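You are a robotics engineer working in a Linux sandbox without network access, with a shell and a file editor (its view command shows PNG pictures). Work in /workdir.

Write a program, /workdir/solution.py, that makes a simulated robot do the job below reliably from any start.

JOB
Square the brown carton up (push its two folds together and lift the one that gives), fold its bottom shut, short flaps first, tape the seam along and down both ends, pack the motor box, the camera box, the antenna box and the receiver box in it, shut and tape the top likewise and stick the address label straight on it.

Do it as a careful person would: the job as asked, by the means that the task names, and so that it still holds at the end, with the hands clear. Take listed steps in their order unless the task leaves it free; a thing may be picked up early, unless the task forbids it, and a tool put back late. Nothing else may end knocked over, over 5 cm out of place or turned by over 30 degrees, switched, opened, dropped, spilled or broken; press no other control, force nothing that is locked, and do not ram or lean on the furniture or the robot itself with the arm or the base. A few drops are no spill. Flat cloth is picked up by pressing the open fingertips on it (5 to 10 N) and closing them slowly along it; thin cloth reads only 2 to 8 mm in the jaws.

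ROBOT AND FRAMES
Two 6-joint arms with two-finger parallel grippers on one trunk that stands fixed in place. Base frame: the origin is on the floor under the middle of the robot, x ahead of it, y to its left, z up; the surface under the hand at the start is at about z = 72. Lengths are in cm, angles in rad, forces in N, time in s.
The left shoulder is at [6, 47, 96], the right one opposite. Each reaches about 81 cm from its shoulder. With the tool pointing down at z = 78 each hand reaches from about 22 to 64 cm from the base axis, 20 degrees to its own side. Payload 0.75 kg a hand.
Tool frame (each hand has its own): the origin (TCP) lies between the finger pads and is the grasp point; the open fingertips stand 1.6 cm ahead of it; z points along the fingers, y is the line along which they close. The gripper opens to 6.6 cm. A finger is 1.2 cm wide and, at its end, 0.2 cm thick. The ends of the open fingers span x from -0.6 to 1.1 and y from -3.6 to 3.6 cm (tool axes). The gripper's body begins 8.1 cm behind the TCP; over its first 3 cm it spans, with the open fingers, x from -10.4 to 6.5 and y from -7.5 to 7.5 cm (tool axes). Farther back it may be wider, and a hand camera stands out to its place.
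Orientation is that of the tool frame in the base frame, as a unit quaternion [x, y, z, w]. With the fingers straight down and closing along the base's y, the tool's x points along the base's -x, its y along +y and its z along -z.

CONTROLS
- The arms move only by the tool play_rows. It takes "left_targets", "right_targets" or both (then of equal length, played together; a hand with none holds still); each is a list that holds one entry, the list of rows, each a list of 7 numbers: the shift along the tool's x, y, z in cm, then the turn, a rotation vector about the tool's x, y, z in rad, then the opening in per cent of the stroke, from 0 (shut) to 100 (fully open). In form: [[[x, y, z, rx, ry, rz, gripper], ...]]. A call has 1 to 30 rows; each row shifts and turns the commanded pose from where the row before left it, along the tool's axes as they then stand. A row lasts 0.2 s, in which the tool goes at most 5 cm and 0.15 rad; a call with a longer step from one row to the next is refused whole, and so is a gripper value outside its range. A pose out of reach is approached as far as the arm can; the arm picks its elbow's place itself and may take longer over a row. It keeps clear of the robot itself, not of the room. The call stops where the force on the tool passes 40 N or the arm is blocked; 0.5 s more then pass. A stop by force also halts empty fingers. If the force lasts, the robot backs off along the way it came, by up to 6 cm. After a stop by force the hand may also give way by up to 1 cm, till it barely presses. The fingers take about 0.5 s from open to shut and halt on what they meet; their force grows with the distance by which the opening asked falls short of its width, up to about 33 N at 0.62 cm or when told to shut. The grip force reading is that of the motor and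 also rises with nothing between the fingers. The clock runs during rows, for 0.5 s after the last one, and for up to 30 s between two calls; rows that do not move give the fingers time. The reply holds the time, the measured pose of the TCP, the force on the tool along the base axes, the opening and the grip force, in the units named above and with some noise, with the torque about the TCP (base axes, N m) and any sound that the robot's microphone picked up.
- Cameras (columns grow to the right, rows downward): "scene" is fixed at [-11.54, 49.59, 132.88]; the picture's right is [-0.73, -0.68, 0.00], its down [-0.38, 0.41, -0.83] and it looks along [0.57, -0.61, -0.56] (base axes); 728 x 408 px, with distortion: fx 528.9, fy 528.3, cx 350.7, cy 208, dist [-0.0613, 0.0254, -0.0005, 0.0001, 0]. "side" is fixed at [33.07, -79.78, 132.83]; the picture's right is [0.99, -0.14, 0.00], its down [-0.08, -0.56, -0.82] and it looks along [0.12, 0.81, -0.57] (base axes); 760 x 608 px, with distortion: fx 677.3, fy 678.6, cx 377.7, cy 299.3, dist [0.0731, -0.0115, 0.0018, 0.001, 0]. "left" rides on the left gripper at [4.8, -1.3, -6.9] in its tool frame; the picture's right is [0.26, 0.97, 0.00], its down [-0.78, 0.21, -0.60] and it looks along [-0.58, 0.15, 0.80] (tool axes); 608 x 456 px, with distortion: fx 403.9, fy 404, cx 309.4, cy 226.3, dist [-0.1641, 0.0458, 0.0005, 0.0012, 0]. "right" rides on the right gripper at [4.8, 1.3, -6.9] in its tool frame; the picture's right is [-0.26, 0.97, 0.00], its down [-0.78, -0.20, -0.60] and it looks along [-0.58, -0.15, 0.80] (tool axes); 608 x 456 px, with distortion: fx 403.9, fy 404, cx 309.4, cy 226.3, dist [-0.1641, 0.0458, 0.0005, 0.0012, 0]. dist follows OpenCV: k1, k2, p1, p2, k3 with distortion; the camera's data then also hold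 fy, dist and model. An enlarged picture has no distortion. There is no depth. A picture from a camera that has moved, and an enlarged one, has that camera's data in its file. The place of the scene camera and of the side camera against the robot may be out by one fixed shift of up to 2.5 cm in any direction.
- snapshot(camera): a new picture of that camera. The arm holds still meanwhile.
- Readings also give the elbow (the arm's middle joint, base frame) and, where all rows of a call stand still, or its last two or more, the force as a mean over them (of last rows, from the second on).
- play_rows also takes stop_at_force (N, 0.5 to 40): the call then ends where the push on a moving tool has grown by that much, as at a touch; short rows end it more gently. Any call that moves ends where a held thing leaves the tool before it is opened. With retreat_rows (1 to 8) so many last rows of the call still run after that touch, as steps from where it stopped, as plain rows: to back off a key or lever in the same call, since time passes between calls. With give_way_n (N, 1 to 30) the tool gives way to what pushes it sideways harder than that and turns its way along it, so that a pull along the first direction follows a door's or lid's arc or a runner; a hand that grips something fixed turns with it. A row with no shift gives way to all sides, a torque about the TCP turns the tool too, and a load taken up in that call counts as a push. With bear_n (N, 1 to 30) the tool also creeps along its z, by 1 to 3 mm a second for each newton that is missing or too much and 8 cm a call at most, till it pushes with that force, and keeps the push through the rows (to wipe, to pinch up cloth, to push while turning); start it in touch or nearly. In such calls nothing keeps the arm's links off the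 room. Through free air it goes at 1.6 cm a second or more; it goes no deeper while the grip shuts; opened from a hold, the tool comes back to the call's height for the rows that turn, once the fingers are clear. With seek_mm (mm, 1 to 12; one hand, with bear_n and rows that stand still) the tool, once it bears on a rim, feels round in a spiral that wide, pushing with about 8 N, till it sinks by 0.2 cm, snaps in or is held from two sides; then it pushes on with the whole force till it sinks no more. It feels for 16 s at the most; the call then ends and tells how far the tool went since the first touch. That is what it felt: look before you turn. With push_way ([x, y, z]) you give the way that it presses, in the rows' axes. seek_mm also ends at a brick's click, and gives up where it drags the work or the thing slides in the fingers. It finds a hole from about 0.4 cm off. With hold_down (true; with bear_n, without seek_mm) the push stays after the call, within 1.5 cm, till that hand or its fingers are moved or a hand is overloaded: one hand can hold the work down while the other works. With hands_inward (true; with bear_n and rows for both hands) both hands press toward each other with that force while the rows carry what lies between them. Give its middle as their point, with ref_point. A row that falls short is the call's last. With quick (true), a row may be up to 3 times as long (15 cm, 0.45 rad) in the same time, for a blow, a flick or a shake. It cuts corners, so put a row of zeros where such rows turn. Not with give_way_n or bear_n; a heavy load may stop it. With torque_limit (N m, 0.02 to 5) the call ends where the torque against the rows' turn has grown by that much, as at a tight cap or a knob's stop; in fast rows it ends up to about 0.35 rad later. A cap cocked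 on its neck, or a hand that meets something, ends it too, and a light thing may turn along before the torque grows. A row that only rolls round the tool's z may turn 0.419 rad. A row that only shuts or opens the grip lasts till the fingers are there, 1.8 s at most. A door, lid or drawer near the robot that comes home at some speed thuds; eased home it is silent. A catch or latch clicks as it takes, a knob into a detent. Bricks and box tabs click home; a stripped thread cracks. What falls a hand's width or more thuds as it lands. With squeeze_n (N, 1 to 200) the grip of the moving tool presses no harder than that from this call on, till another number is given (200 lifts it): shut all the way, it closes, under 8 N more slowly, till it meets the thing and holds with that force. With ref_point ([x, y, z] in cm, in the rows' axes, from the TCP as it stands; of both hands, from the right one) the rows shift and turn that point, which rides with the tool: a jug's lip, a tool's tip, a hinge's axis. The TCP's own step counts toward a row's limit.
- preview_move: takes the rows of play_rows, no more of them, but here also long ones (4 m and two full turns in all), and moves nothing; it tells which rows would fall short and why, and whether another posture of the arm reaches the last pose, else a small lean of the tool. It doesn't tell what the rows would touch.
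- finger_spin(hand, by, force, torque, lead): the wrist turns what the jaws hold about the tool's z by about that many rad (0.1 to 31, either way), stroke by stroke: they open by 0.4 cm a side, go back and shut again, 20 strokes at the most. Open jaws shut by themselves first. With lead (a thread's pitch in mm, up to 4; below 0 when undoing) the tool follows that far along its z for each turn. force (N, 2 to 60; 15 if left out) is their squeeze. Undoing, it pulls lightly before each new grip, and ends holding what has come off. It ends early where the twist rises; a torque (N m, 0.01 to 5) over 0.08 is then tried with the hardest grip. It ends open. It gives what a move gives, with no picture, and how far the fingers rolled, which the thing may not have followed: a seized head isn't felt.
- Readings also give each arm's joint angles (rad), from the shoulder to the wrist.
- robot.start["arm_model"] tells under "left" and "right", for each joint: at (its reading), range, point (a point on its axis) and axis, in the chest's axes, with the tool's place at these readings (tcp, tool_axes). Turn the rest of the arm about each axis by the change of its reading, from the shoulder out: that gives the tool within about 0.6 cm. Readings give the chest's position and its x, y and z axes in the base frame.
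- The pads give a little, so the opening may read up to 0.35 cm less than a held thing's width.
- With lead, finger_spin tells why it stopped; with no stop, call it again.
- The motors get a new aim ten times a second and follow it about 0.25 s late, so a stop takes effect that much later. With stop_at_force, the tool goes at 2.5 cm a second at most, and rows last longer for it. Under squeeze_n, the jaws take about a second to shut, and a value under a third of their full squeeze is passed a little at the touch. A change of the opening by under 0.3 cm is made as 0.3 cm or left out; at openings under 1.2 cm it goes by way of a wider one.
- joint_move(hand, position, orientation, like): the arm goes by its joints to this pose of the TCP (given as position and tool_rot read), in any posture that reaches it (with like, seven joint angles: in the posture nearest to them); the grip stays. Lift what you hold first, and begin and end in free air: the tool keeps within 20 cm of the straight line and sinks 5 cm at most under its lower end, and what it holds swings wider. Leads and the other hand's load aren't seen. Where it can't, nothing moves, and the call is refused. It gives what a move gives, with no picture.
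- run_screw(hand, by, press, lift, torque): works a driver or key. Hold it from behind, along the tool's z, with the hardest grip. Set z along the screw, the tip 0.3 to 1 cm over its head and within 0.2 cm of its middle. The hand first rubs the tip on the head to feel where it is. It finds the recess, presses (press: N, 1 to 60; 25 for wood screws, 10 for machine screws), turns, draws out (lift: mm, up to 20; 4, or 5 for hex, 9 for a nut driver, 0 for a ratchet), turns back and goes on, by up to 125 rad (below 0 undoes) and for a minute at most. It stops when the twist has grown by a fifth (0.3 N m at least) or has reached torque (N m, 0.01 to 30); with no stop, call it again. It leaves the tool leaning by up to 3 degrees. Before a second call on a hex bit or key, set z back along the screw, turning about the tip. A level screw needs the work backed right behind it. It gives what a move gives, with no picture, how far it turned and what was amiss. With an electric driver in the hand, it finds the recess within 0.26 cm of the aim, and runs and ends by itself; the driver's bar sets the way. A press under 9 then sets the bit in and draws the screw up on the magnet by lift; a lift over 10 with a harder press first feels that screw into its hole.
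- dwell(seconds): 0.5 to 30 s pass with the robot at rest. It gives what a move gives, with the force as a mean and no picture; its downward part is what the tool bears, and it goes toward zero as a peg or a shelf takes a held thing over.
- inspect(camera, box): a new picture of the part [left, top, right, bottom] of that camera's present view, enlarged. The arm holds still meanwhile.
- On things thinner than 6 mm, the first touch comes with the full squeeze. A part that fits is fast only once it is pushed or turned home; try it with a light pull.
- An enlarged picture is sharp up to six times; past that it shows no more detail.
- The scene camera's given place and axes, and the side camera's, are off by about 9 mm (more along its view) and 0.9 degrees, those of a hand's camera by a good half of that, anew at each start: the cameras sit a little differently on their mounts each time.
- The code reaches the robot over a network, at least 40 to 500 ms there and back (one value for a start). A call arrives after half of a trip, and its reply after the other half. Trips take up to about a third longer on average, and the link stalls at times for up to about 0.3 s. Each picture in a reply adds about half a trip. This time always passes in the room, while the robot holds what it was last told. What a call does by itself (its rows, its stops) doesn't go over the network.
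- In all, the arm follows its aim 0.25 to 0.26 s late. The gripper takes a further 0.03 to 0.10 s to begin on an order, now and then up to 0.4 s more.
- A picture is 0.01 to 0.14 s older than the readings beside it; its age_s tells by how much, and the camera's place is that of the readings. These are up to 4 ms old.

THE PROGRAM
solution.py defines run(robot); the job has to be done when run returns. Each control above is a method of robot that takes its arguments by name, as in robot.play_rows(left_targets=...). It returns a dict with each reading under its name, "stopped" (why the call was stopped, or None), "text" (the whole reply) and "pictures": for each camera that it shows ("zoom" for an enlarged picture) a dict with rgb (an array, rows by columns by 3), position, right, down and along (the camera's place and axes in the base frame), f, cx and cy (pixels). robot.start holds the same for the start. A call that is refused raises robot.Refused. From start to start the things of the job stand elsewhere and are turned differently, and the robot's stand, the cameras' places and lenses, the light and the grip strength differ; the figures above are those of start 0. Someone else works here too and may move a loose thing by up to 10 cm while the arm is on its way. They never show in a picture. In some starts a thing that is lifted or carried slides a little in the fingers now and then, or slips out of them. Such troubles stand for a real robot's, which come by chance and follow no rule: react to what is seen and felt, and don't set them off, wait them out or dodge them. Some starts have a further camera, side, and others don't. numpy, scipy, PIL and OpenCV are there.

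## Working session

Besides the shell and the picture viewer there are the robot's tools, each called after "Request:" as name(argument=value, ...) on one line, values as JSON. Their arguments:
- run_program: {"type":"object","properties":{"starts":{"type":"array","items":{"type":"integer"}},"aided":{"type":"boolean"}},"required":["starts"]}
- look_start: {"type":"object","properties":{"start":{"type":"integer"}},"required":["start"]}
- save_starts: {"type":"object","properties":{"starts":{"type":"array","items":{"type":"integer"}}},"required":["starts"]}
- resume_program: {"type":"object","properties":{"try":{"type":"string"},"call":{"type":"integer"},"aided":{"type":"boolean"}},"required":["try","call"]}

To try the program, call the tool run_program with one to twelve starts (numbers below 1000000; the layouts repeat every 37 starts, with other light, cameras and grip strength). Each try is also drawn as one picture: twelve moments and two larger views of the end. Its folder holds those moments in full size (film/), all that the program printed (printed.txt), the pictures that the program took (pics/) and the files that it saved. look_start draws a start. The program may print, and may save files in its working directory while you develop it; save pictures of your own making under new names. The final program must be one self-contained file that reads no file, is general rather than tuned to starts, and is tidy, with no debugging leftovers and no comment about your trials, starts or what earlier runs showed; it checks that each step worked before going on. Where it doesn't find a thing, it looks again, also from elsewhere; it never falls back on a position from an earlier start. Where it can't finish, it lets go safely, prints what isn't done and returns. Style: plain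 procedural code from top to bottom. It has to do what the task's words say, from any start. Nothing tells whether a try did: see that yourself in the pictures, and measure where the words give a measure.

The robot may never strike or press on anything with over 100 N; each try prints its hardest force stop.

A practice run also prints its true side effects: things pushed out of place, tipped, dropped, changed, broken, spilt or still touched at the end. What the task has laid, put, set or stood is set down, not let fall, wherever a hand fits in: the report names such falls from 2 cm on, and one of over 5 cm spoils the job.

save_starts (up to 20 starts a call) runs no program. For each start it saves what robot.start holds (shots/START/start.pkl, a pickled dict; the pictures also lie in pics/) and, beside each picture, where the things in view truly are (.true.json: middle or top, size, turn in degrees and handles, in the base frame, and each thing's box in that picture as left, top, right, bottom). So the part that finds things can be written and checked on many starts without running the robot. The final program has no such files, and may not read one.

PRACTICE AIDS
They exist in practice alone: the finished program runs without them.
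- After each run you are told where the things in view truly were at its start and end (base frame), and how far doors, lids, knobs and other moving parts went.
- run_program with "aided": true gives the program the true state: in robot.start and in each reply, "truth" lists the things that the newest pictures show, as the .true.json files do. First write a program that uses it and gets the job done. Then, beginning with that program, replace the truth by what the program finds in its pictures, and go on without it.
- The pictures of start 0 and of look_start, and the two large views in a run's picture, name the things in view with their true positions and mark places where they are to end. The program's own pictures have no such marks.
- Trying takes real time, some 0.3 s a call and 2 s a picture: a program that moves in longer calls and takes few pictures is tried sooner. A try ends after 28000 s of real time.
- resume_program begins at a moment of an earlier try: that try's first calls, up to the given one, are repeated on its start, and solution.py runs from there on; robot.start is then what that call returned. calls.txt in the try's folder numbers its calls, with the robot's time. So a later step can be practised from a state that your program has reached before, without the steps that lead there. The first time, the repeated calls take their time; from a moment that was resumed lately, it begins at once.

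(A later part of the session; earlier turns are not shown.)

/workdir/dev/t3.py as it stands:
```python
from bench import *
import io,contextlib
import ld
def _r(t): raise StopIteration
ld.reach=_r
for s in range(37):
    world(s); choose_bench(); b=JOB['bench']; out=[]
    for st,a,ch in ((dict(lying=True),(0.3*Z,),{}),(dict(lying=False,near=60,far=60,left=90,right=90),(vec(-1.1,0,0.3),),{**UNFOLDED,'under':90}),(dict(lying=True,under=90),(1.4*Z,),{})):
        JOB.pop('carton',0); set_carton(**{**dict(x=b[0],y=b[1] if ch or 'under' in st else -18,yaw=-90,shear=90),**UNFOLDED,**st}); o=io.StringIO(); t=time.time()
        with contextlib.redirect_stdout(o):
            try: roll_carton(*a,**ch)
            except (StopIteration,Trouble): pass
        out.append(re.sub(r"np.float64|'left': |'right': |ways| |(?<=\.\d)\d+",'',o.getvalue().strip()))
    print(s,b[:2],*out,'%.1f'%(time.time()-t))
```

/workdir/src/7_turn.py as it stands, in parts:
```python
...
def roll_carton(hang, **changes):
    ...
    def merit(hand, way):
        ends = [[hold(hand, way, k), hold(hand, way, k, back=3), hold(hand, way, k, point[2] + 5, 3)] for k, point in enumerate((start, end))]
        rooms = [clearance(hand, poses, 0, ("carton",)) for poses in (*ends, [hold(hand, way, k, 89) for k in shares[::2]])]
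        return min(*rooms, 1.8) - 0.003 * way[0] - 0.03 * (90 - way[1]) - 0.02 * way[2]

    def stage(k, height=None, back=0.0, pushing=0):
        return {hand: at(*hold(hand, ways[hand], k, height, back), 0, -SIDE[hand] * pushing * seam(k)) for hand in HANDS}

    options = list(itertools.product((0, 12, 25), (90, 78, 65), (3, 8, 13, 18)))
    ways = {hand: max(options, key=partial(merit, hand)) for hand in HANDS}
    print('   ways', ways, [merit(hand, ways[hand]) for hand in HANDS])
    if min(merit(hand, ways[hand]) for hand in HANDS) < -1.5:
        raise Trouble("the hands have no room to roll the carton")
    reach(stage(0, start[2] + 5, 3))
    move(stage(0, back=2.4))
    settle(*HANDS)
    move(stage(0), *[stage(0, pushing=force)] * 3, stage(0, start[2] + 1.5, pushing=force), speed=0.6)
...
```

```bash
cd /workdir; W=135 dev/lg 134_start11 ways | head -40
```

```text
ways {'left': (25, 90, 3), 'right': (0, 90, 3)} [1.665, 1.74]
film 356 [47.0, -11.1, 84.6] 90.0 90 S 88.2 l [39.1 2.6 83.4] e[-0.1 -0. -0.1] r [ 39.4 -24.4 84. ] e[0.5 0.2 0.4]
film 360 [47.0, -11.3, 84.6] 90.0 90 S 88.2 l [39.5 0.2 83.7] e[ 0.3 -0.1 0.1] r [ 38.8 -22.4 83.4] e[-0.1 -0.3 -0.1]
film 362 [47.0, -11.4, 84.7] 90.0 90 S 88.2 l [39.4 0.1 83.6] e[ 0.3 -0.1 -0.5] r [ 38.7 -22.4 83.5] e[-0.1 -0.3 -0.5]
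film 364 [46.9, -11.4, 85.6] 90.0 90 S 88.2 l [39.4 0.2 84.7] e[ 0.3 -0. -0.4] r [ 38.6 -22.3 84.3] e[-0.3 -0.2 -0.8]
span 22.553027206384424
film 366 [46.7, -11.2, 87.4] 90.0 73 S 88.2 l [39.4 0.3 88.7] e[ 0.5 0.1 -0.3] r [ 38.5 -22.2 88.5] e[-0.1 -0.1 -0.5]
film 368 [44.1, -11.2, 83.2] 89.0 39 S 88.2 l [39. 0.3 88.6] e[ 0.5 0.1 -0.4] r [ 38. -22.3 88.7] e[-0.3 -0.1 -0.3]
film 370 [39.4, -11.0, 80.9] 89.0 6 S 88.2 l [38.3 0.3 88.6] e[ 0.4 0.1 -0.4] r [ 37.7 -22.3 88.6] e[-0.3 -0.1 -0.4]
film 372 [38.5, -10.9, 74.9] 90.0 3 S 88.2 l [38.1 0.2 82.9] e[0.2 0.1 0.3] r [ 37.6 -22.3 82.6] e[-0.3 -0.2 -0.1]
film 374 [38.6, -11.0, 73.5] 90.0 3 S 88.2 l [38.1 0.2 81.4] e[0.2 0. 0.1] r [ 37.7 -22.4 81.3] e[-0.2 -0.2 -0.1]
span 22.59401299993757
film 376 [38.8, -11.2, 72.4] 90.0 1 S 88.2 l [38.3 0.2 80.1] e[ 0.4 -0. -0. ] r [ 37.9 -22.4 80.3] e[-0. -0.3 0.2]
film 378 [38.8, -11.4, 72.2] 90.0 0 S 88.2 l [37.9 1.4 80.1] e[ 0. -0.3 -0.1] r [ 37.8 -23.7 80.2] e[-0.1 0. 0.1]
film 380 [38.8, -11.4, 72.2] 90.0 0 S 88.2 l [38. 1.8 80.1] e[ 0.1 -0.4 -0. ] r [ 37.7 -24.1 80.2] e[-0.2 0.1 0.1]
film 382 [38.8, -11.4, 72.2] 90.0 0 S 88.2 l [37.8 3.9 85. ] e[-0.1 -0.2 -0.1] r [ 37.7 -26.1 84.9] e[-0.2 0.1 -0.2]
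702.0 carton x 35.6 y -11.6 yaw -90.3 err [ 4.5 -0.3 5. ] yaw -0.3 q=0.87
702.0 carton x 38.7 y -11.0 yaw -91.1 err [-0.1 0.4 -0. ] yaw -1.1 q=0.88
lying [(False, np.float32(18627.25)), (True, np.float32(19426.195))]
ways {'left': (0, 78, 13), 'right': (0, 90, 13)} [np.float64(1.145689266721473), 1.54]
film 389 [38.8, -11.4, 72.2] 90.0 0 S 88.2 l [37.5 2.3 79.7] e[-0.1 -0.3 -0.1] r [ 37.5 -24.5 80.2] e[0.4 0.1 0.4]
film 394 [39.1, -11.3, 72.2] 90.0 0 S 88.2 l [38. 0.3 79.8] e[ 0.5 0.2 -0. ] r [ 37.3 -22.3 79.7] e[ 0.2 -0.1 -0.2]
film 396 [39.0, -11.3, 73.1] 89.0 1 S 88.2 l [38. 0.5 80.5] e[ 0.5 0.3 -0.3] r [ 37. -22.2 80.7] e[-0.1 -0. -0.1]
film 398 [38.9, -11.3, 73.6] 89.0 1 S 88.2 l [37.9 0.5 81. ] e[ 0.4 0.3 -0.3] r [ 37. -22.2 81.2] e[-0.1 -0. -0.2]
span 22.71683203425923
film 400 [38.9, -11.3, 81.1] 88.0 1 S 88.2 l [38.1 0.4 88.5] e[ 0.6 0.3 -0.5] r [ 36.8 -22.1 88.7] e[-0.3 0. -0.3]
film 402 [35.0, -11.1, 81.6] 90.0 32 S 88.2 l [38.4 0.5 88.6] e[ 0.3 0.3 -0.4] r [ 37.7 -22.1 89. ] e[-0.1 0.1 0. ]
film 404 [32.0, -11.0, 84.4] 90.0 65 S 88.2 l [38.9 0.4 88.7] e[ 0.2 0.3 -0.3] r [ 38.4 -22.1 89.1] e[-0.2 0.1 0.1]
film 406 [31.0, -10.9, 87.2] 89.0 88 S 88.2 l [39.2 0.5 88.7] e[ 0.2 0.3 -0.3] r [ 38.6 -22. 89.1] e[-0.4 0.1 0.1]
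film 408 [31.2, -10.9, 79.7] 89.0 88 S 88.2 l [39.4 0.5 81.2] e[0.4 0.4 0. ] r [ 38.8 -22.1 81.5] e[-0.2 0.1 0.3]
film 410 [31.2, -10.8, 78.4] 89.0 88 S 88.2 l [39.5 0.5 80.1] e[0.5 0.3 0.2] r [ 38.8 -22.1 80.1] e[-0.2 0.1 0.3]
span 22.629293322557327
film 412 [31.4, -10.8, 77.4] 89.0 90 S 88.2 l [39.8 0.6 78.5] e[ 0.8 0.4 -0.1] r [ 39.1 -22.1 78.9] e[0.1 0.1 0.3]
film 414 [31.4, -11.0, 77.2] 89.0 90 S 88.2 l [39.1 1.7 78.4] e[ 0.1 0. -0.2] r [ 38.8 -23.4 78.7] e[-0.2 0.2 0. ]
film 416 [31.4, -11.0, 77.2] 89.0 90 S 88.2 l [38.9 2.2 78.3] e[-0.1 -0. -0.3] r [ 38.7 -24. 78.7] e[-0.3 0.2 0. ]
film 418 [31.4, -11.0, 77.2] 89.0 90 S 88.2 l [39.1 4.3 83.4] e[ 0.1 0.1 -0.2] r [ 38.8 -25.9 83.4] e[-0.2 0.3 -0.2]
740.8 carton x 39.1 y -10.7 yaw -91.2 err [0.1 0.5 0. ] yaw -0.2 q=0.89
740.8 carton x 42.2 y -10.9 yaw -90.6 err [10.8 0.1 -5. ] yaw 0.4 q=0.78
lying [(False, np.float32(20107.938)), (True, np.float32(18066.928))]
carton [31.4, -11.0, 77.2] 89.0 90 Bt=-0.4 Ft=1 Lt=0 Rt=-0
```

```bash
cd /workdir; sed -i 's/(90, 78, 65), (3, 8, 13, 18))/(90, 78, 65, 50), (3, 8, 13))/' src/7_turn.py; (cd dev; python3 t3.py | sed 's/[{}]//g' | grep -E "\[\(?(-|0)|,\(?(-|0\.)[0-9.]*\)?\]"); cat src/9_tape.py; cat src/3_things.py | sed -n 1,50p; sed -n 95,167p src/3_things.py
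```

```text
27 [ 37. -17.] (0,90,13),(12,90,3)[(0.7),1.7] (0,78,13),(0,90,3)[1.1,1.7] (0,65,13),(0,90,13)[(-0.2),1.5] 0.5
# ---------------------------------------------------------------- taping

GRASP, NOSE, ROLLER = vec(-7.7, -1.6, -0.3), vec(15.4, -1.6, -2.4), vec(14.4, -5.05, 0)
HANDLE = np.vstack([point + 0.5 * (CIRCLE * cos(slope) + Z * sin(slope)) for slope in (-90, -45, 0, 45, 90)
                    for point in corners(block((-8.55, -1.6, 0), np.eye(3), (11.6, 1.1, 2.4)))]
                   + [corners(block((-2.2, -1.6, 0), np.eye(3), (0.5, 3.2, 4)))])


def locate_gun():
    middle = JOB["gun"][0]
    return locate("tape gun", lambda views, radius: find_gun(views, middle, radius), ["right"], middle, 36)


def gun_arc(place, angle=0, tilt=0, slide=0):
    """The hand on the handle, with the fingers tilted toward the gun's nose, while the gun stands on that at an angle.

    While it is still low, a gun that lies far away slides to where the arm can stand it upright.
    """
    axes = turn(Z, place[1])
    nose = place[0] + axes @ NOSE
    nose = nose - axes[:, 0] * min(angle / 28, 1) * max(0, norm((nose - shoulder("right"))[:2]) - 53)
    return nose + axes @ turn(Y, angle) @ (GRASP - slide * X - NOSE), axes @ turn(Y, -tilt) @ frame(-Z, Y)


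def hung_gun(swivel, slide, depth):
    """The gun's origin and axes in the tool's axes; at a swivel of 0 it is in line with the fingers."""
    axes = turn(Y, swivel) @ np.column_stack([Z, Y, -X])
    return depth * X - axes @ (GRASP - slide * X), axes


def note_gun(*hung):
    origin, axes = hung_gun(*hung)
    load = np.vstack([middle + skin(-half, half, 2) @ axes.T for middle, _, half in gun_parts(origin, axes)])
    ARM["right"].update(load=load, holds=("gun",), point=origin + axes @ ROLLER)
    JOB["hung"] = hung


def take_gun():
    """Take the gun by its handle and lift it in a light grip, so that it swivels till it hangs from the fingers."""
    views = locate_gun()
    tip, tool = gun_arc(JOB["gun"])
    reach({"right": at(tip + 7 * Z, tool, 4.5)})
    seen = JOB["gun"][0]
    if not find_gun(views + [picture("right")], seen, 3) or norm(JOB["gun"][0] - seen) > 2:
        raise Trouble("the tape gun is no longer where it was")
    tip, tool = gun_arc(JOB["gun"])
    go("right", tip + 3.5 * Z, tool)
    settle("right")
    go("right", tip, speed=1.2)
    squeeze("right", 8)
    check_gun()
    note_gun(-2, 0.8, 0.9)
    WORLD.pop("gun", None)
    move(*[{"right": at(*gun_arc(JOB["gun"], angle, angle / 7))} for angle in range(10, 91, 10)], speed=1.5)
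    shift("right", 0.8 * Z)
    squeeze("right", 200)
    shift("right", 4 * Z - 3 * heading(JOB["gun"][1]), speed=1.5)
    check_gun()


def measure_gun():
    """See by the outline of its handle how the gun hangs between the fingers."""
    check_gun()
    view, (tip, tool) = picture("right"), pose("right")
    view["hidden"][:] = False
    red = (tint(view, "red") > 0.3) & (np.linalg.norm((shade(view) - ARM["right"]["white"])[..., :2], axis=-1) > 0.4)
    count, patches, stats, _ = cv2.connectedComponentsWithStats(cv2.erode(red.astype(np.uint8), None))
    if count < 2:
        raise Trouble("the tape gun's handle is not to be seen")
    patch = cv2.dilate((patches == 1 + stats[1:, cv2.CC_STAT_AREA].argmax()).astype(np.uint8), None)
    view["handle"] = cv2.fillConvexPoly(np.full(red.shape, -1, np.float32), cv2.convexHull(cv2.findNonZero(patch)), 1)

    def model(swivel, slide, depth, aside):
        origin, axes = hung_gun(swivel, slide, depth)
        return [("handle", [tip + (origin + aside * Y + HANDLE @ axes.T) @ tool.T])]

    (swivel, slide, depth, _), quality = fit([view], model, (*JOB["hung"], 0), (2, 0.4, 0.3, 0.2))
    print('   hung', vec(swivel, slide, depth, quality))
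    if quality < 0.7 or not -11 < swivel < 14:
        raise Trouble("the tape gun does not hang as it should")
    note_gun(swivel, slide + 0.6, depth)


def check_gun():
    if not 1.5 < width("right") < 3:
        raise Trouble("the right hand does not hold the tape gun")


def lay_gun_down():
    """Stand the gun on its nose where it came from and lower its handle."""
    home, (swivel, slide, _) = JOB["gun home"], JOB["hung"]
    arc = [gun_arc(home, 58 * share, (32 + swivel) * share, slide) for share in np.linspace(1, 0, 7)]
    reach({"right": at(arc[0][0] + 6 * Z, arc[0][1])})
    move(*[{"right": at(*target)} for target in arc], speed=1.3)
    release("right", 4.5)
    shift("right", 8 * Z)
    JOB["gun"], WORLD["gun"] = home, gun_parts(home[0], turn(Z, home[1]))


def roller_pose(point, u, lean):
    """The right hand's pose that puts the middle of the roller at a point, with the gun leaning along u."""
    axes = turn(np.cross(Z, u), lean) @ np.column_stack([-Z, -u, np.cross(Z, u)])
    tool = axes @ hung_gun(*JOB["hung"])[1].T
    return point - tool @ ARM["right"]["point"], tool


def run_tape(top, u):
    """Roll tape from the middle of the seam over the right end, down it and up again to press it on, and cut it off."""
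    def roller(along, rise, lean, push=NONE):
        across = np.interp(rise, (-1.8, 0.6), (-0.7, 0)) * np.cross(Z, u)
        return {"right": at(*roller_pose(top + along * u + across + rise * Z, u, lean), push=push)}

    reach(roller(24, 5, 10))
    measure_gun()
    move(roller(6, 5, 25), roller(-2, 3, 25))
    settle("right")
    move(*[roller(-2, 0.6, 25, -4 * Z)] * 2, speed=0.5); see('down')
    (tip, tool), (swivel, slide, depth) = pose("right"), JOB["hung"]
    note_gun(swivel, slide + ((tip + tool @ ARM["right"]["point"] - top)[2] - 1.2) / cos(25), depth)
    move(roller(-2, 1.2, 25, -7 * Z))
    move(roller(9, 1.2, 33, -7 * Z), speed=0.8); see('edge')
    move(roller(10.8, 1, 42, -6 * Z), roller(11, 0.6, 62, -4 * Z), speed=0.8, swing=0.06); see('leant')
    move(roller(13.6, 0, 62, -2 * Z), roller(13.2, -1.8, 62), speed=0.8); see('over')
    move(roller(12.5, -2.8, 62, -3 * u), {**roller(11.5, -2.8, 62, -7 * u), "left": at(push=3 * u - 20 * Z)}, speed=0.4); see('w2')
    move(roller(11.5, -5, 62, -7 * u), speed=0.4); see('tab')
    move(roller(11.5, 0.8, 62, -7 * u), speed=0.4); see('up')
    move({**roller(12, -5.6, 62, -4 * u), "left": at(push=-16 * Z)}, speed=0.6); see('again')
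    move(*[roller(12.5 + out, -5.6, lean, -3 * u) for out, lean in ((0, 62), (0, 50), (0.05, 40), (0.5, 30))], speed=1.2, swing=0.06)
    move(roller(22, -5.6, 30), speed=0.8); see('off')
    move(roller(22, 3, 20))


def shows_tape(top, u, view):
    """Whether the right half of the seam and the end below it differ in colour from the card on both sides."""
    v, colours = np.cross(Z, u), shade(view)[..., :2]
    colours[view["hidden"][::2, ::2]] = np.nan
    for middle, way in [(top + along * u, u) for along in (0, 5, 9)] + [(top + LENGTH / 2 * u - down * Z, 0.5 * Z) for down in (1.6, 3.4)]:
        patch = middle + np.stack(np.meshgrid(*[np.linspace(-1, 1, 7)] * 2), -1) @ (way, v)
        pixels = [(project(view, patch + across * v) / 2).astype(np.float32) for across in (0, -5.3, 5.3)]
        strip, *sides = (np.median(cv2.remap(colours, where, None, cv2.INTER_NEAREST, borderValue=(np.nan,) * 2), axis=(0, 1)) for where in pixels)
        contrasts = [norm(strip - side) for side in sides if np.isfinite(strip - side).all()]
        print('   contrast', np.round(contrasts, 2))
        if min(contrasts, default=0) < 0.045:
            return False
    return (view["eye"] - top) @ u > LENGTH / 2 + 6


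def tape_half():
    """Tape the right half of the seam and down the right end."""
    middle, u = centre_carton(*FLAPS)
    top = middle + 5.5 * Z
    hold_flaps(top, u)
    take_gun()
    run_tape(top, u)
    lift_off("left", 5 * Z)
    lay_gun_down()
    locate("tape", lambda views, _: shows_tape(top, u, views[0]), ["right"], top + 6 * u, 34, u)
# ---------------------------------------------------------------- the things

BOXES = {"motor box": ("blue box", (5.2, 5.2, 4.0)), "camera box": ("yellow box", (5.6, 4.4, 3.6)),
         "antenna box": ("green box", (9.2, 3.8, 2.8)), "receiver box": ("red box", (6.6, 4.4, 2.4))}
LENGTH, BREADTH, HEIGHT, CARD, TOP = 22.74, 15.66, 10.1, 0.36, 5.3
SHORT_FLAP, LONG_FLAP = 6.84, 7.6
FLAPS = ("near", "right", "far", "left")
UNFOLDED = dict.fromkeys((*FLAPS, "under"), 0)
LABEL_HEIGHT, GUN_HEIGHT = 79.5, 74.9
CIRCLE = np.array([heading(angle) for angle in range(0, 360, 20)])


def placed(x, y, z, yaw, parts):
    """Blocks given as (middle, size) in a thing's own axes, put in the base frame."""
    axes = turn(Z, yaw)
    return [block(vec(x, y, z) + axes @ middle, axes, size) for middle, size in parts]


def find_box(name, views, middle, radius):
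    """Look for a box within a radius of a point on the surface that it stands on."""
    colour, size = BOXES[name]

    def parts(x, y, yaw):
        return placed(x, y, middle[2], yaw, [(Z * size[2] / 2, size)])

    guess = spot(views, middle[2] + size[2] - 0.5, [(colour, 0, 0, *size[:2], 1), (colour, 0, 0, size[0] + 5, size[1] + 5, -1)],
                 middle, radius, range(0, 180, 10))
    guesses = [guess + (0, 0, more) for more in (0, 45, 90, 135)]
    found, quality = fit(views, lambda *x: [(colour, [corners(part) for part in parts(*x)])], guesses, (0.6, 0.6, 10), 0.3)
    if quality < 0.2 or not in_view(views, parts(*found)):
        return False
    WORLD[name], JOB[name] = parts(*found), (vec(*found[:2], middle[2]), found[2])
    return True


def flat_carton(x, y, yaw):
    return placed(x, y, TABLE, yaw, [((0, 0, 0.45), (36.3, HEIGHT, 0.9)), ((-3.7, 0, 0.2), (28.9, HEIGHT + 2 * SHORT_FLAP, 0.4)),
                                     ((-7.4, 0, 0.2), (21.5, HEIGHT + 2 * LONG_FLAP, 0.4)),
                                     ((7.4, 0, 1.1), (21.5, HEIGHT + 2 * LONG_FLAP, 0.4))])


def find_flat_carton(views, middle, radius):
    guess = spot(views, TABLE + 0.7, [("brown", 0, 0, 36, 25, 1), ("brown", 0, 0, 42, 31, -0.5)], middle, radius, range(-160, -19, 5))
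    found, quality = fit(views, lambda *x: [("brown", [corners(part) for part in flat_carton(*x)])], guess, (1, 1, 3))
    if quality < 0.75 or not in_view(views, flat_carton(*found)):
        return False
    WORLD["carton"], JOB["flat carton"] = flat_carton(*found), (vec(*found[:2], TABLE), found[2])
    return True


    around += [guess + (0, aside, 0, 30 - guess[3]) for aside in (-8, 0, 8) if "shear" in free]
    for guesses, least in ((guess, 0.88), ([guess, *around], 0.77)):
        found, quality = fit(views, model, guesses, steps)
        flaps = [flap for flap in FLAPS if flap in free]
        for flap in flaps * 2:
            expected = JOB["carton"][flap]
            carton[flap] = max(expected + np.arange(-180, 181, 6), key=lambda angle: -1e9 if not -95 < angle < 100 else
                               agreement(views, model(*found, **{flap: angle}))[0] - 2 * abs(angle - expected))
            found, quality = fit(views, model, found, np.divide(steps, 2)) if flap == flaps[-1] else (found, quality)
        if quality > least and all(found[3:] < 100):
            set_carton(**{**carton, **dict(zip(names, found)), "match": agreement(views, model(*found))[0]})
            return in_view(views, WORLD["carton"])
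    return False


def find_label(views, middle, radius, least=0.45):
    """Look for the label on its feeder; its yaw points toward the feeder."""
    def parts(x, y, yaw):
        return placed(x, y, LABEL_HEIGHT, yaw, [((0, 0, 0), (9, 6, 0.05)), ((4.15, 0, -3.75), (10.9, 11.7, 7.5))])

    patches = [("white", 1.5, 0, 6, 6, 1.5), ("dark", 7.2, 0, 5, 11.5, 1), ("dark", 2, 4.5, 6, 2.6, 0.5), ("dark", 2, -4.5, 6, 2.6, 0.5)]
    guess = spot(views, LABEL_HEIGHT, patches, middle, radius, range(-50, 51, 5))
    found, quality = fit(views, lambda *x: [(colour, [corners(part)]) for colour, part in zip(("white", "dark"), parts(*x))],
                         guess, (0.6, 0.6, 4))
    if quality < least or not in_view(views, parts(*found)[:1]):
        return False
    WORLD["label"], WORLD["feeder"] = parts(*found)[:1], placed(*found[:2], LABEL_HEIGHT, found[2], [((3.8, 0, -3.75), (12, 11.8, 7.5))])
    JOB["label"] = vec(*found[:2], LABEL_HEIGHT), found[2]
    return True


def gun_layers(origin, axes):
    """The tape gun's coloured parts, seen from the side of its red hub; its x runs from the handle to the roller."""
    def drum(radius, low, high):
        return origin + np.vstack([vec(3.85, 1, z) + radius * CIRCLE for z in (low, high)]) @ axes.T

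    handle = corners(block(origin + axes @ vec(-8.55, -1.6, 0), axes, (12.6, 2.1, 3.4)))
    return [("red", [drum(3.55, 2.4, 2.5), handle]), ("orange", [drum(5.4, -2.4, 2.4)])]


def gun_parts(origin, axes):
    parts = [((-8.5, -1.6, 0), (12.8, 2.2, 3.6)), ((3.85, 1, 0), (10.7, 6, 5.8)), ((3.85, 1, 0), (6, 10.7, 5.8)), ((11.4, -3.2, 0), (8.6, 6.1, 5.8))]
    return [block(origin + axes @ middle, axes, size) for middle, size in parts]


def find_gun(views, middle, radius):
    patches = [("red", 3.85, 1, 5, 5, 1), ("red", -8.5, -1.6, 12, 2, 1), ("orange", 3.85, 1, 11, 11, 1.5), ("red", -8.5, -1.6, 14, 7, -1)]
    guess = spot(views, TABLE + 5, patches, middle, radius, range(-60, 61, 5))
    (x, y, yaw), quality = fit(views, lambda x, y, yaw: gun_layers(vec(x, y, GUN_HEIGHT), turn(Z, yaw)), guess, (0.6, 0.6, 3), 0.2)
    parts = gun_parts(vec(x, y, GUN_HEIGHT), turn(Z, yaw))
    if quality < (0.4 if radius > 5 else 0.1) or not in_view(views, parts[:2]):
        return False
    WORLD["gun"], JOB["gun"] = parts, (vec(x, y, GUN_HEIGHT), yaw)
    return True


def find_leaflet(points):
    """The tall leaflet at the back, as a block behind the leaning plane that holds the most landmarks."""
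    points = np.array([point for point in points if point[0] > 55 and abs(point[1] + 15) < 45 and gap(point[None]) > 1.8]).reshape(-1, 3)
    planes = []
    for yaw in range(-40, 41, 2):
        depths = points @ turn(Z, yaw) @ turn(Y, 20) @ X
        planes += [(np.sum(np.abs(depths - depth) < 0.6), yaw, depth) for depth in depths[::10]]
    count, yaw, depth = max(planes, default=(0, 0, 0))
    if count < 40:
        return block((80, -15, TABLE), np.eye(3), (36, 70, 56))
    axes = turn(Z, yaw) @ turn(Y, 20)
    local = points @ axes
    left = np.percentile(local[np.abs(local[:, 0] - depth) < 0.6, 1], 95) + 3
    foot = (TABLE - depth * axes[2, 0]) / axes[2, 2]
    return block(axes @ vec(depth + 10, left - 23, foot + 13), axes, (20, 46, 32))
```

```bash
cd /workdir; cat src/4_find.py; sed -n 60,257p src/2_sight.py
```

```text
# ---------------------------------------------------------------- looking

SIGHT = {hand: frame(vec(-0.43, -0.12 * SIDE[hand], 0.9), Y) for hand in HANDS}
SURVEY = {
    "left": [(0.78, 0.15, 1.3, 0.42, 1.1, 1.03), (0.77, 0.53, 0.82, 0.11, 1.68, 0.44), (0.65, 0.6, 1.08, 0.06, 1.23, -0.9),
             (0.86, 0.19, 1.18, -0.58, 1.79, -1.64), (0.99, 0.34, 1.65, -1.13, 1.08, -0.97), (0.91, 0.19, 1.77, -0.53, 0.74, -0.89),
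             (-0.03, 0.02, 1.83, 0.98, 1.67, 0.28), (-0.45, 0.14, 2.23, 1.61, 1.62, 0.32)],
    "right": [(0.82, 0.2, 1.48, -0.1, 1.56, 1.27), (0.21, 0.03, 1.75, 0.89, 1.37, 1.0), (-0.14, 0.06, 1.6, 1.15, 1.26, 1.27),
              (-0.36, 0.51, 1.62, 1.42, 1.83, 0.97), (-0.44, 0.07, 1.52, 0.26, 2.0, -0.37), (0.16, 0.02, 2.07, 0.86, 1.04, -0.89),
              (0.74, 0.12, 1.47, -0.1, 1.21, -0.61), (0.64, 0.59, 0.84, 0.22, 1.54, -0.29)]}


def viewpoint(hand, point, far, around, used, line):
    """The nearest free posture from which a hand's camera sees a point, not close to the places used before.

    Where a line is given, the camera looks along it from its own end if it can.
    """
    options = []
    for slope, azimuth, roll in itertools.product((48, 60, 72), range(0, 360, 30), range(0, 360, 30)):
        eye = point + far * (cos(slope) * heading(azimuth) + sin(slope) * Z)
        tool = frame(point - eye, heading(roll + 15)) @ SIGHT[hand].T
        q = inverse(hand, eye - tool @ LENS[hand], tool)
        if q is not None and ease(hand, q) > 0.2 and abs(q[3]) < 2 and all(norm(eye - other) > far / 2 for other in used):
            askew = 0.01 * abs(slope - 60) if line is None else 0.05 * slope + 0.04 * abs(wrap(azimuth - bearing(SIDE[hand] * line)))
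            options.append((effort(q, ARM[hand]["q"]) + askew, eye, q))
    other_arm = cKDTree(np.vstack(body(OTHER[hand], around, OPEN)))
    for _, eye, q in sorted(options, key=lambda option: option[0]):
        sight = np.linspace(point, eye, 12)
        if (room(hand, q, OPEN) > 3 and other_arm.query(np.vstack(body(hand, q, OPEN) + [sight[4:]]))[0].min() > 5.5
                and gap(sight[2:], ("carton", "gun")) > 1):
            return q, eye
    return None, None


def locate(name, find, hands, point, far, line=None):
    """Look at a point with some hands' cameras till `find` makes out the thing, each time from elsewhere and farther off."""
    used, views = [], []
    for more in (0, 6, 14, 20):
        postures = {hand: ARM[hand]["q"] if hand in hands or busy(hand) else REST for hand in HANDS}
        ready = []
        for hand in hands:
            q, eye = viewpoint(hand, point, far + more, postures[OTHER[hand]], used, line)
            if q is not None:
                postures[hand], ready, used = q, ready + [hand], used + [eye]
        travel({hand: (q, OPEN) for hand, q in postures.items() if not busy(hand)})
        views = [view for view in views if view["hand"] not in ready] + [picture(hand) for hand in ready]
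        if views and find(views, 12 + more):
            return views
    raise Trouble(f"the {name} is not to be seen")


def look_round():
    """Calibrate the arms from pictures all round the table and find the things in them."""
    WORLD["unseen"] = [block((50, 0, TABLE), np.eye(3), (80, 200, 22)), block((80, 0, TABLE), np.eye(3), (36, 200, 56))]
    views = []
    for order in (1, -1):
        for postures in list(zip(*SURVEY.values()))[::order]:
            travel({hand: (np.array(q) - (0, 0.1 * (order < 0), 0, 0, 0, 0), OPEN) for hand, q in zip(HANDS, postures)})
            views += [picture(hand) for hand in HANDS]
        points = calibrate(views)
        if points is not None:
            break
    else:
        raise Trouble("the pictures do not show enough to calibrate the arms")
    searches = {"label": (find_label, "left", vec(55, 16, LABEL_HEIGHT), 22), "gun": (find_gun, "right", vec(50, -55, TABLE), 22),
                "flat carton": (find_flat_carton, "right", vec(44, -22, TABLE), 22)}
    searches.update({name: (partial(find_box, name), "left", vec(43, 12, TABLE), 32) for name in BOXES})
    for name, (find, hand, middle, radius) in searches.items():
        if not find(views, middle, radius):
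            locate(name, lambda views, _: find(views, middle, radius), [hand], middle, 42)
    del WORLD["unseen"]
    WORLD["leaflet"] = [find_leaflet(points)]


    marks, looks = cv2.SIFT_create(1500, contrastThreshold=0.02).detectAndCompute(grey, mask)
    if len(marks) < 2:
        return np.zeros((0, 3)), None
    pixels = (np.array([mark.pt for mark in marks]) - 0.75) / 2
    return rays(view, pixels) @ view["axes"], looks


def crossing(eyes0, rays0, eyes1, rays1):
    """Where pairs of rays come nearest, and by what angle they miss each other."""
    rays0, rays1 = (r / np.linalg.norm(r, axis=1, keepdims=True) for r in (rays0, rays1))
    base, normal = eyes1 - eyes0, np.cross(rays0, rays1)
    square = (normal**2).sum(1) + 1e-9
    depth = (np.cross(base, rays1) * normal).sum(1) / square
    spread = np.sqrt((np.cross(base, rays0)**2).sum(1) + (np.cross(base, rays1)**2).sum(1))
    return eyes0 + rays0 * depth[:, None], (base * normal).sum(1) / spread


def pair_landmarks(views):
    """Rows of (first view, second view, ray in the first, ray in the second) for landmarks seen twice."""
    marks, pairs = [landmarks(view) for view in views], []
    for i, j in itertools.combinations(range(len(views)), 2):
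        if marks[i][1] is None or marks[j][1] is None or norm(views[i]["eye"] - views[j]["eye"]) < 3:
            continue
        alike = np.array([(a.queryIdx, a.trainIdx) for a, b in cv2.BFMatcher().knnMatch(marks[i][1], marks[j][1], k=2)
                          if a.distance < 0.72 * b.distance], int).reshape(-1, 2)
        first, second = marks[i][0][alike[:, 0]], marks[j][0][alike[:, 1]]
        points, miss = crossing(views[i]["eye"], first @ views[i]["axes"].T, views[j]["eye"], second @ views[j]["axes"].T)
        likely = (np.abs(miss) < 0.14) & (np.abs(points[:, 2] - TABLE - 10) < 35) & (points[:, 0] > 10)
        if likely.sum() >= 10:
            first, second = first[likely], second[likely]
            fits = cv2.findEssentialMat(first[:, :2], second[:, :2], np.eye(3), cv2.RANSAC, 0.999, 0.003)[1]
            if fits is not None and fits.sum() >= 10:
                kept = np.flatnonzero(fits)
                pairs += [(i, j, *first[k], *second[k]) for k in kept[::1 + len(kept) // 120]]
    return np.array(pairs).reshape(-1, 8)


def calibrate(views):
    """Find the joints' offsets and the cameras' mount errors that make all views agree.

    Returns the landmarks' places, or None where the pictures do not settle it.
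    """
    pairs = pair_landmarks(views)
    if len(pairs) < 150:
        return None
    i, j = pairs[:, :2].astype(int).T
    usual = np.tile(np.r_[np.radians([0.7, 0.7, 0.9, 2.5, 2.5, 2.5]), [0.5] * 3, [0.009] * 3], 2)

    def cross(x):
        for view in views:
            errors = (x * usual).reshape(2, 2, 6)[HANDS.index(view["hand"])]
            place(view, *errors)
        eyes, axes = (np.array([view[key] for view in views]) for key in ("eye", "axes"))
        return crossing(eyes[i], np.einsum("nij,nj->ni", axes[i], pairs[:, 2:5]), eyes[j], np.einsum("nij,nj->ni", axes[j], pairs[:, 5:]))

    x = np.zeros(24)
    for noise in (0.05, 0.02, 0.008, 0.004, 0.002, 0.0015):
        def misfit(x):
            miss = cross(x)[1] / noise
            return np.r_[np.sign(miss) * np.sqrt(np.log1p(miss**2)), x]
        x = least_squares(misfit, x, method="lm", max_nfev=150).x
    points, miss = cross(x)
    good = np.abs(miss) < 0.003
    if good.mean() < 0.6:
        return None
    for hand, (offset, mount) in zip(HANDS, (x * usual).reshape(2, 2, 6)):
        ARM[hand]["q"] = ARM[hand]["q"] + offset - ARM[hand]["offset"]
        ARM[hand].update(offset=offset, mount=mount)
    for view in views:
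        hide_arms(view, 14)
    for hand in HANDS:
        shades = np.vstack([shade(view)[~view["hidden"][::2, ::2]] for view in views if view["hand"] == hand])
        ARM[hand]["white"] = np.median(shades[(shades[:, 2] > 70) & (np.hypot(*shades.T[:2]) < 0.25)], axis=0)
    return points[good]


# ---------------------------------------------------------------- matching shapes to colours

# hue, its spread either way (degrees) and the least strength, in the plane of log(red/green) and log(blue/green)
COLOURS = dict(brown=(-55, 16, 0.23), orange=(-57, 22, 0.3), red=(-4, 20, 0.17), yellow=(-81, 14, 0.28),
               green=(-147, 26, 0.13), blue=(130, 30, 0.28))


def shade(view):
    """A half-size picture of log(red/green), log(blue/green) and brightness."""
    red, green, blue = cv2.split(cv2.resize(view["rgb"].astype(np.float32), None, fx=0.5, fy=0.5, interpolation=cv2.INTER_AREA) + 5)
    return np.dstack([np.log(red / green), np.log(blue / green), (red + green + blue) / 3])


def filled(likeness, span):
    """A colour's map with the print and glare filled in that lie between patches less than a span of pixels apart."""
    _, patches, stats, _ = cv2.connectedComponentsWithStats((likeness > 0.2).astype(np.uint8))
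    mask = (patches > 0) & (stats[patches, cv2.CC_STAT_AREA] >= 5)
    count, groups = cv2.connectedComponents(cv2.dilate(mask.astype(np.uint8), np.ones((span, span), np.uint8)))
    inside = np.full(likeness.shape, -1, np.float32)
    for group in range(1, count):
        cv2.fillConvexPoly(inside, cv2.convexHull(np.argwhere(mask & (groups == group))[:, ::-1].astype(np.int32)), 0.6)
    return np.maximum(likeness, inside)


def solid(likeness):
    """A colour's map with everything filled in that it encloses."""
    outlines, _ = cv2.findContours((likeness > 0).astype(np.uint8), cv2.RETR_EXTERNAL, cv2.CHAIN_APPROX_SIMPLE)
    inside = cv2.drawContours(np.zeros(likeness.shape, np.uint8), outlines, -1, 1, cv2.FILLED)
    return np.where(cv2.erode(inside, np.ones((3, 3), np.uint8)), 1, likeness)


def tint(view, colour):
    """From -1 to 1, how much each pixel of the half-size picture has a colour; 0 where an arm hides it."""
    if colour not in view:
        white = ARM[view["hand"]]["white"]
        a, b, light = np.moveaxis(shade(view) - white * (1, 1, 0), -1, 0)
        strength = np.hypot(a, b)
        if colour.endswith(" box"):
            likeness = filled(tint(view, colour[:-4]), 51 if "close" in view else 21)
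        elif colour == "carton":
            likeness = solid(tint(view, "brown"))
        elif colour in COLOURS:
            hue, spread, least = COLOURS[colour]
            off = np.abs(wrap(np.degrees(np.arctan2(b, a)) - hue))
            likeness = np.minimum.reduce([(spread - off) / 5, (strength / least - 1) * 3, (light - 16) / 5])
        elif colour == "white":
            likeness = np.minimum((light / white[2] - 0.85) * 5, (0.19 - strength) * 15)
        else:
            likeness = np.minimum((0.68 - light / white[2]) * 8, (0.4 - strength) * 10)
        view[colour] = (np.clip(likeness, -1, 1) * ~view["hidden"][::2, ::2]).astype(np.float32)
    return view[colour]


def agreement(views, layers):
    """The sum of the tints under coloured shapes, listed from front to back, and the number of pixels that show."""
    total = count = 0
    for view in views:
        free = ~view["hidden"][::2, ::2]
        for colour, shapes in layers:
            mask = cover(view, shapes, scale=0.5) & free
            total, count, free = total + tint(view, colour)[mask].sum(), count + np.count_nonzero(mask), free & ~mask
    return total, count


def fit(views, model, guesses, steps, bonus=0.0):
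    """The values for which a model's shapes best cover their colours, and their mean tint there.

    The bonus makes up for print and glare, which leave parts of a thing without its colour.
    """
    guesses, steps = np.atleast_2d(guesses).astype(float), np.diag(steps)
    views = [view for view in views if agreement([view], model(*guesses[0]))[1] > 40]

    def misfit(x):
        total, count = agreement(views, model(*x @ steps))
        return -total - bonus * count

    def improve(x, size):
        simplex = x + np.vstack([0 * x, size * np.eye(len(x))])
        return minimize(misfit, x, method="Nelder-Mead", options=dict(initial_simplex=simplex, xatol=0.04, fatol=np.inf, maxfev=250)).x

    best = min((improve(x, 1) for x in guesses @ np.linalg.inv(steps)), key=misfit)
    best = improve(improve(best, -0.6), 0.25) @ steps
    total, count = agreement(views, model(*best))
    return best, total / (count + 100)


def in_view(views, parts):
    """Whether the pictures between them show most of the corners of some blocks."""
    points = np.vstack([corners(part) for part in parts])
    shown = np.zeros(len(points), bool)
    for view in views:
        columns, rows = np.clip(project(view, points) + 1, 0, np.add(view["hidden"].shape[::-1], 1)).astype(int).T
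        shown |= ~np.pad(view["hidden"], 1, constant_values=True)[rows, columns]
    return shown.mean() >= 0.7


def spot(views, height, patches, middle, radius, yaws):
    """Search the plane at a height for a pattern of coloured rectangles (colour, x, y, length, width, weight).

    Returns x, y and yaw of the best place within a radius of the middle.
    """
    cell, rim = 0.5, int(max(np.hypot(abs(x) + length / 2, abs(y) + wide / 2) for _, x, y, length, wide, _ in patches) * 2) + 1
    line = np.arange(-int(radius / cell) - rim, int(radius / cell) + rim + 1) * cell
    ground = np.stack(np.meshgrid(middle[0] + line, middle[1] + line, [height], indexing="ij"), -1)[:, :, 0]
    pixels = [((project(view, ground) - 0.5) / 2).astype(np.float32) for view in views]
    maps = {}
    for colour in {patch[0] for patch in patches}:
        layers = [cv2.remap(tint(view, colour), where, None, cv2.INTER_LINEAR) for view, where in zip(views, pixels)]
        maps[colour] = sum(layers) / (sum(np.abs(layer) for layer in layers) + 0.5)
    near = np.stack(np.meshgrid(*[np.arange(-rim, rim + 1) * cell] * 2, indexing="ij"), -1)
    outside = np.hypot(*np.meshgrid(line, line)) > radius
    found = []
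    for yaw in yaws:
        local, score = near @ turn(Z, yaw)[:2, :2], 0
        for colour, x, y, length, wide, weight in patches:
            inside = (np.abs(local - (x, y)) < (length / 2, wide / 2)).all(-1).astype(np.float32)
            score = score + weight * cv2.filter2D(maps[colour], -1, inside / inside.sum())
        i, j = np.unravel_index(np.argmax(score - 99 * outside), outside.shape)
        found.append((score[i, j], *ground[i, j, :2], yaw))
    return np.array(max(found)[1:])
```

```bash
cd /workdir; grep -l "held thing" runs/*/log.txt | while read f; do grep -H "TROUBLE.*\(held thing\|does not hold the tape\|does not hang\|handle is not\)" $f | sed -E 's/runs.//; s/.log.txt:TROUBLE//; s/ > move.*play:[0-9]+//' | cut -c1-210; done; ls runs | awk -F_ '$1>=100' | tr '\n' ' '
```

```text
110_start8 1307.8 call 714 tape_half:1715 > take_gun:1618 stopped in row 9 (right hand): the held thing left the tool; the commanded pose is now the measured one
115_start6 730.6 call 391 tape_half:1737 > run_tape:1708 stopped in row 1 (right hand): the held thing left the tool; the commanded pose is now the measured one
115_start6 774.0 call 414 tape_half:1736 > take_gun:1635 > check_gun:1670 the right hand does not hold the tape gun
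117_start1 418.2 call 220 tape_half:1736 > run_tape:1697 > measure_gun:1664 the tape gun does not hang as it should
117_start1 1035.9 call 539 tape_half:1736 > run_tape:1697 > measure_gun:1664 the tape gun does not hang as it should
117_start1 1096.3 call 571 tape_half:1736 > run_tape:1697 > measure_gun:1664 the tape gun does not hang as it should
117_start3 571.1 call 302 tape_half:1736 > run_tape:1705 stopped in row 20 (right hand): the held thing left the tool; the commanded pose is now the measured one
120_start3 562.0 call 319 tape_half:1736 > g:2207 > run_tape:1705 stopped in row 1 (right hand): the held thing left the tool; the commanded pose is now the measured one
122_start3 527.2 call 276 tape_half:1736 > take_gun:1638 stopped in row 17 (right hand): the held thing left the tool; the commanded pose is now the measured one
127_start0 544.0 call 288 tape_half:1768 > take_gun:1669 stopped in row 8 (right hand): the held thing left the tool; the commanded pose is now the measured one
127_start0 577.8 call 308 tape_half:1768 > take_gun:1669 stopped in row 7 (right hand): the held thing left the tool; the commanded pose is now the measured one
127_start15 425.3 call 229 tape_half:1768 > take_gun:1669 stopped in row 8 (right hand): the held thing left the tool; the commanded pose is now the measured one
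100_start0 101_start0 102_start0 103_start0 104_start0 105_start0 105_start1 105_start2 105_start3 105_start5 105_start6 106_start0 106_start1 106_start2 106_start3 106_start5 106_start6 107_start0 107_start1 107_start3 107_start5 108_start0 109_start0 110_start3 110_start4 110_start6 110_start7 110_start8 110_start9 111_start6 112_start7 113_start9 114_start4 115_start6 116_start6 117_start1 117_start2 117_start3 117_start5 117_start7 117_start9 118_start7 119_start7 120_start3 121_start3 122_start3 123_start3 124_start10 124_start12 124_start15 124_start17 124_start20 124_start21 124_start23 124_start24 124_start27 124_start28 124_start31 124_start33 125_start10 126_start21 127_start0 127_start10 127_start11 127_start12 127_start13 127_start14 127_start15 127_start16 127_start20 127_start21 127_start23 127_start33 128_start11 129_start11 130_start11 131_start11 132_start11 133_start11 134_start11 
```

```bash
cd /workdir; for r in 127_start0 127_start15; do grep -B7 -A12 "held thing left" runs/$r/log.txt | grep -v "^tape half\|STOP\|contrast" | sed -E 's/^ +//; s/ +/ /g; s/ cpu [0-9.]+//' | cut -c1-150 | head -34; echo; done; cat dev/gv.py; cd dev; python3 gv.py 127_start0
```

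```text
452.9 carton x 37.9 y -11.3 yaw -270.6 N90 R95 F90 L95 err [-0.3 -0. 0.1] yaw 0.4 q=0.90
tw eased plan 192.6 true-plan -2.6 hands-aim -1.3 span 0.8 mid err [ 0.5 -0.3 0.1] mid [ 40. -10.3 87.7] true [ 42.5 -25.5 84.6]
487.7 carton x 40.1 y -9.7 yaw -168.1 N90 R95 F90 L95 err [0.5 0.8 0.1] yaw 1.9 q=0.91
tw eased plan 90.0 true-plan -7.0 hands-aim -0.9 span 0.7 mid err [ 0.1 -0.1 -0.1] mid [ 38.1 -10.1 87.5] true [ 54.5 -12.7 84.6]
514.2 carton x 39.2 y -10.2 yaw -96.5 N90 R95 F90 L95 err [-0.1 0.7 0.1] yaw 0.5 q=0.91
530.3 gun err [0.4 0.5] yaw 1.3 q=0.72 (old)
532.6 gun err [0.3 0.6] yaw 1.7 q=0.50 
TROUBLE 544.0 call 288 tape_half:1768 > take_gun:1669 > move:414 > play:2235 > play:376 stopped in row 8 (right hand): the held thing left the tool; t
at t=544.0 l p=[40.5 -1.7 90.1] p-aim=[0. 0. 0.] lag=[0 0 0 0 0 0] F=[-1. 0. 2.] w=5.07
at t=544.0 r p=[ 40.1 -50.1 83.8] p-aim=[0. 0. 0.] lag=[0 0 0 0 0 0] F=[-3. 1. -2.] w=0.0
553.3 carton x 38.9 y -10.3 yaw -96.6 N90 R95 F90 L95 err [-0.2 0.6 0.1] yaw 0.4 q=0.90
564.9 gun err [0.3 0.5] yaw 1.4 q=0.72 (old)
567.4 gun err [0.4 0.6] yaw 1.9 q=0.53 
TROUBLE 577.8 call 308 tape_half:1768 > take_gun:1669 > move:414 > play:2235 > play:376 stopped in row 7 (right hand): the held thing left the tool; t
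at t=577.8 l p=[40.3 -1.8 90. ] p-aim=[0. 0. 0.] lag=[0 0 0 0 0 0] F=[-1. 0. 2.] w=5.1
at t=577.8 r p=[ 38.9 -50.7 82.3] p-aim=[0. 0. 0.] lag=[0 0 0 0 0 0] F=[-4. 0. -1.] w=0.5
587.1 carton x 38.8 y -10.4 yaw -97.6 N90 R95 F90 L95 err [-0.2 0.5 0.1] yaw -0.6 q=0.90
tw eased plan 90.0 true-plan -3.0 hands-aim -0.7 span -0.0 mid err [ 0. -0.1 -0. ] mid [ 38. -10.1 87.6] true [ 53.4 -11.4 84.6]
608.3 carton x 38.0 y -10.1 yaw -91.3 N90 R95 F90 L95 err [-0.2 0.8 0.1] yaw 1.7 q=0.91
625.8 gun err [0.4 0.6] yaw 0.5 q=0.82 (old)
628.2 gun err [0.4 0.5] yaw 1.4 q=0.55 
hung [-1.19 -0.25 0.87 0.94]
down t=654.6 roller uvz [-1.5 -0.9 0.7] swivel -0.7 (-1.2) play -0.2 off model [ 0.3 -0.4 -0.3] F [14. 10. 8.] w 2.16 grip 31.9 
655.8 heard: rip
660.0 heard: rip, rip, rip
edge t=660.0 roller uvz [ 9.6 -0.4 0.7] swivel -1.2 (-1.2) play 0.8 off model [ 0.3 -0. 0.4] F [11. 3. 7.] w 2.16 grip 32.4 
leant t=664.4 roller uvz [12.4 -1. -1.4] swivel -1.1 (-1.2) play -1.0 off model [ 0.5 -0.5 0.2] F [ 0. -0. -1.] w 2.16 grip 32.2 
over t=666.5 roller uvz [13.3 -0.7 -2. ] swivel -1.0 (-1.2) play -1.1 off model [ 0.5 -0.6 0.1] F [ 0. -2. 1.] w 2.16 grip 32.2 

90 l err=[-0.3 -0.2 -0.7] r err=[ 0.3 -0.1 -0.8] carton [31.2, -6.2, 84.6] -97.0 90 Bb=90.5 Fb=90.5 Lb=95.9 Rb=95.9
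397.8 carton x 39.5 y -7.3 yaw -96.4 N50 R95 F50 L95 err [ 0.6 -0.1 0.1] yaw 0.6 q=0.90
carton [31.3, -6.3, 84.6] -97.0 90 Bb=45.9 Fb=45.9 Lb=95.9 Rb=95.9
CHECKPOINT tape_half1 call 211 t=397.8 real=519
400.2 carton x 39.5 y -7.1 yaw -96.3 N50 R95 F50 L95 err [0.6 0. 0.1] yaw 0.7 q=0.90
411.3 gun err [0.3 0.2] yaw 0.1 q=0.70 (old)
413.8 gun err [0.2 0.3] yaw -0.0 q=0.49 
TROUBLE 425.3 call 229 tape_half:1768 > take_gun:1669 > move:414 > play:2235 > play:376 stopped in row 8 (right hand): the held thing left the tool; t
at t=425.3 l p=[40.3 1. 90. ] p-aim=[0. 0. 0.] lag=[0 0 0 0 0 0] F=[-4. 4. 3.] w=4.95
at t=425.3 r p=[ 39.7 -42.9 83.9] p-aim=[0. 0. 0.] lag=[0 0 0 0 0 0] F=[4. 0. 1.] w=0.0
434.4 carton x 39.6 y -7.2 yaw -97.4 N60 R95 F60 L95 err [0.4 0. 0.1] yaw -0.4 q=0.89
tw eased plan 90.0 true-plan -2.0 hands-aim -0.2 span -0.3 mid err [-0. -0.1 -0.1] mid [40. -8.1 87.5] true [24.2 -7.9 84.6]
457.5 carton x 39.9 y -8.0 yaw -90.6 N60 R95 F54 L95 err [0.4 0.3 0.1] yaw 1.4 q=0.91
474.5 gun err [0.4 0.2] yaw -0.4 q=0.86 (old)
477.0 gun err [0.3 0.2] yaw 0.1 q=0.46 
hung [ 0.82 -1.09 1.5 0.86]
502.9 heard: rip
down t=502.9 roller uvz [-2.8 0.2 0.7] swivel 1.5 (0.8) play 0.8 off model [0.3 0.2 0.9] F [11. 7. 12.] w 2.18 grip 25.0 
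508.4 heard: rip, rip, rip
edge t=508.4 roller uvz [8.9 0.6 0.7] swivel 1.2 (0.8) play 1.2 off model [0.2 0.4 0.8] F [12. 4. 6.] w 2.18 grip 25.0 
512.7 heard: rip
leant t=512.7 roller uvz [10.1 0.3 0.9] swivel 1.8 (0.8) play 4.0 off model [0.4 1.6 1. ] F [0. 2. 4.] w 2.23 grip 24.7 

#!/usr/bin/env python3
"gv.py RUN.. : views of the hanging gun"
from vw import *
ims=[]
for r in sys.argv[1:]:
  for run in glob.glob('/workdir/runs/'+r+'*'):
    k=0
    for f in sorted(glob.glob(run+'/view_*.pkl')):
        d=pickle.load(open(f,'rb'))
        if d['ARM']['right'].get('holds')==('gun',) and d['hand']=='right' and k<int(os.environ.get('N',3)):
            k+=1; v=load(f); ARM.update(v['ARM']); im=v['rgb'].copy(); tip,tool=forward('right',v['q']['right']+ARM['right']['offset'])
            t=v['truth']['red tape gun']
            o,ax=hung_gun(*v["job"]["hung"])
            for c,sh in gun_layers(tip+tool@o,tool@ax):
                for p in sh: outline(im,v,p)
            cv2.putText(im,'%s %d w%.2f'%(run[-9:],v['n'],v['w']['right']),(4,22),0,0.8,(255,255,0),2); ims.append(im)
            print(run[-9:],v['n'],'centre',((np.array(t['centre'])-tip)@tool).round(1),'handle',((np.array(t['handles'][0])-tip)@tool).round(1),'red tape gun' in v['fresh'])
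sheet(ims,4,400)
27_start0 209 centre [0.7 1.2 7.9] handle [ 0.8 -0.5 -1.5] True
27_start0 346 centre [0.8 1.2 7.9] handle [ 0.9 -0.5 -1.5] True
```

```bash
cd /workdir; for r in runs/124_* runs/127_*; do echo -n "${r#runs/}: "; grep -h "^   hung" $r/log.txt | sed -E 's/ *hung *\[ *//; s/\]//; s/ +/ /g' | awk '{printf "(%.0f %.1f %.1f) ",$1,$2,$3}'; grep -h "down t" $r/log.txt | head -1 | sed -E 's/.*grip/grip/'; done
```

```text
124_start10: (-6 -0.3 2.0) (1 -0.0 1.6) grip 32.0 
124_start12: 124_start15: 124_start17: (-1 -1.1 1.5) (1 -1.1 1.2) (1 0.5 0.8) (2 0.5 0.8) grip 28.9 
124_start20: 124_start21: 124_start23: (3 0.2 0.7) (1 -0.0 0.8) (1 -0.0 0.8) (1 -0.1 0.8) (0 -0.1 0.9) grip 27.4 
124_start24: (-3 0.8 1.9) (-4 0.3 1.8) grip 32.4 
124_start27: (8 0.7 0.7) (2 0.3 0.6) (7 0.7 0.8) (1 0.1 0.9) (1 0.0 1.3) (1 -0.0 1.2) grip 31.9 
124_start28: (1 -0.5 0.6) (-2 -0.4 0.8) (2 -0.2 0.6) (-0 -0.6 0.8) (-1 0.0 0.8) grip 32.0 
124_start31: 124_start33: 127_start0: (0 -0.2 0.9) (-1 -0.2 0.9) grip 32.6 
127_start10: (-4 -0.7 1.6) (-3 -0.7 1.3) (0 0.3 1.1) (1 -0.2 1.3) grip 31.9 
127_start11: (-0 -0.7 1.1) (-1 -0.2 1.2) grip 32.4 
127_start12: (-1 -0.6 1.5) (-1 -0.5 1.3) (1 -0.2 1.2) (-0 -0.3 1.2) grip 32.7 
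127_start13: 127_start14: (1 0.7 0.3) (0 0.5 0.2) (-2 0.0 0.9) (3 0.7 0.4) grip 32.5 
127_start15: (1 -1.1 1.5) (1 -1.4 1.2) (1 -1.6 1.4) (1 -0.2 1.4) grip 25.0 
127_start16: (0 0.2 0.9) (-1 0.3 1.1) (-1 0.1 1.1) (-1 0.5 1.0) grip 32.8 
127_start20: 127_start21: (-0 -0.4 1.1) (-1 -0.3 1.5) (2 -0.4 0.8) (1 -0.2 0.6) (-1 -0.3 0.8) (0 -0.3 0.9) (-0 -0.2 0.6) grip 32.5 
127_start23: 127_start33: (5 1.0 0.9) (7 0.2 1.0) grip 31.3 
```

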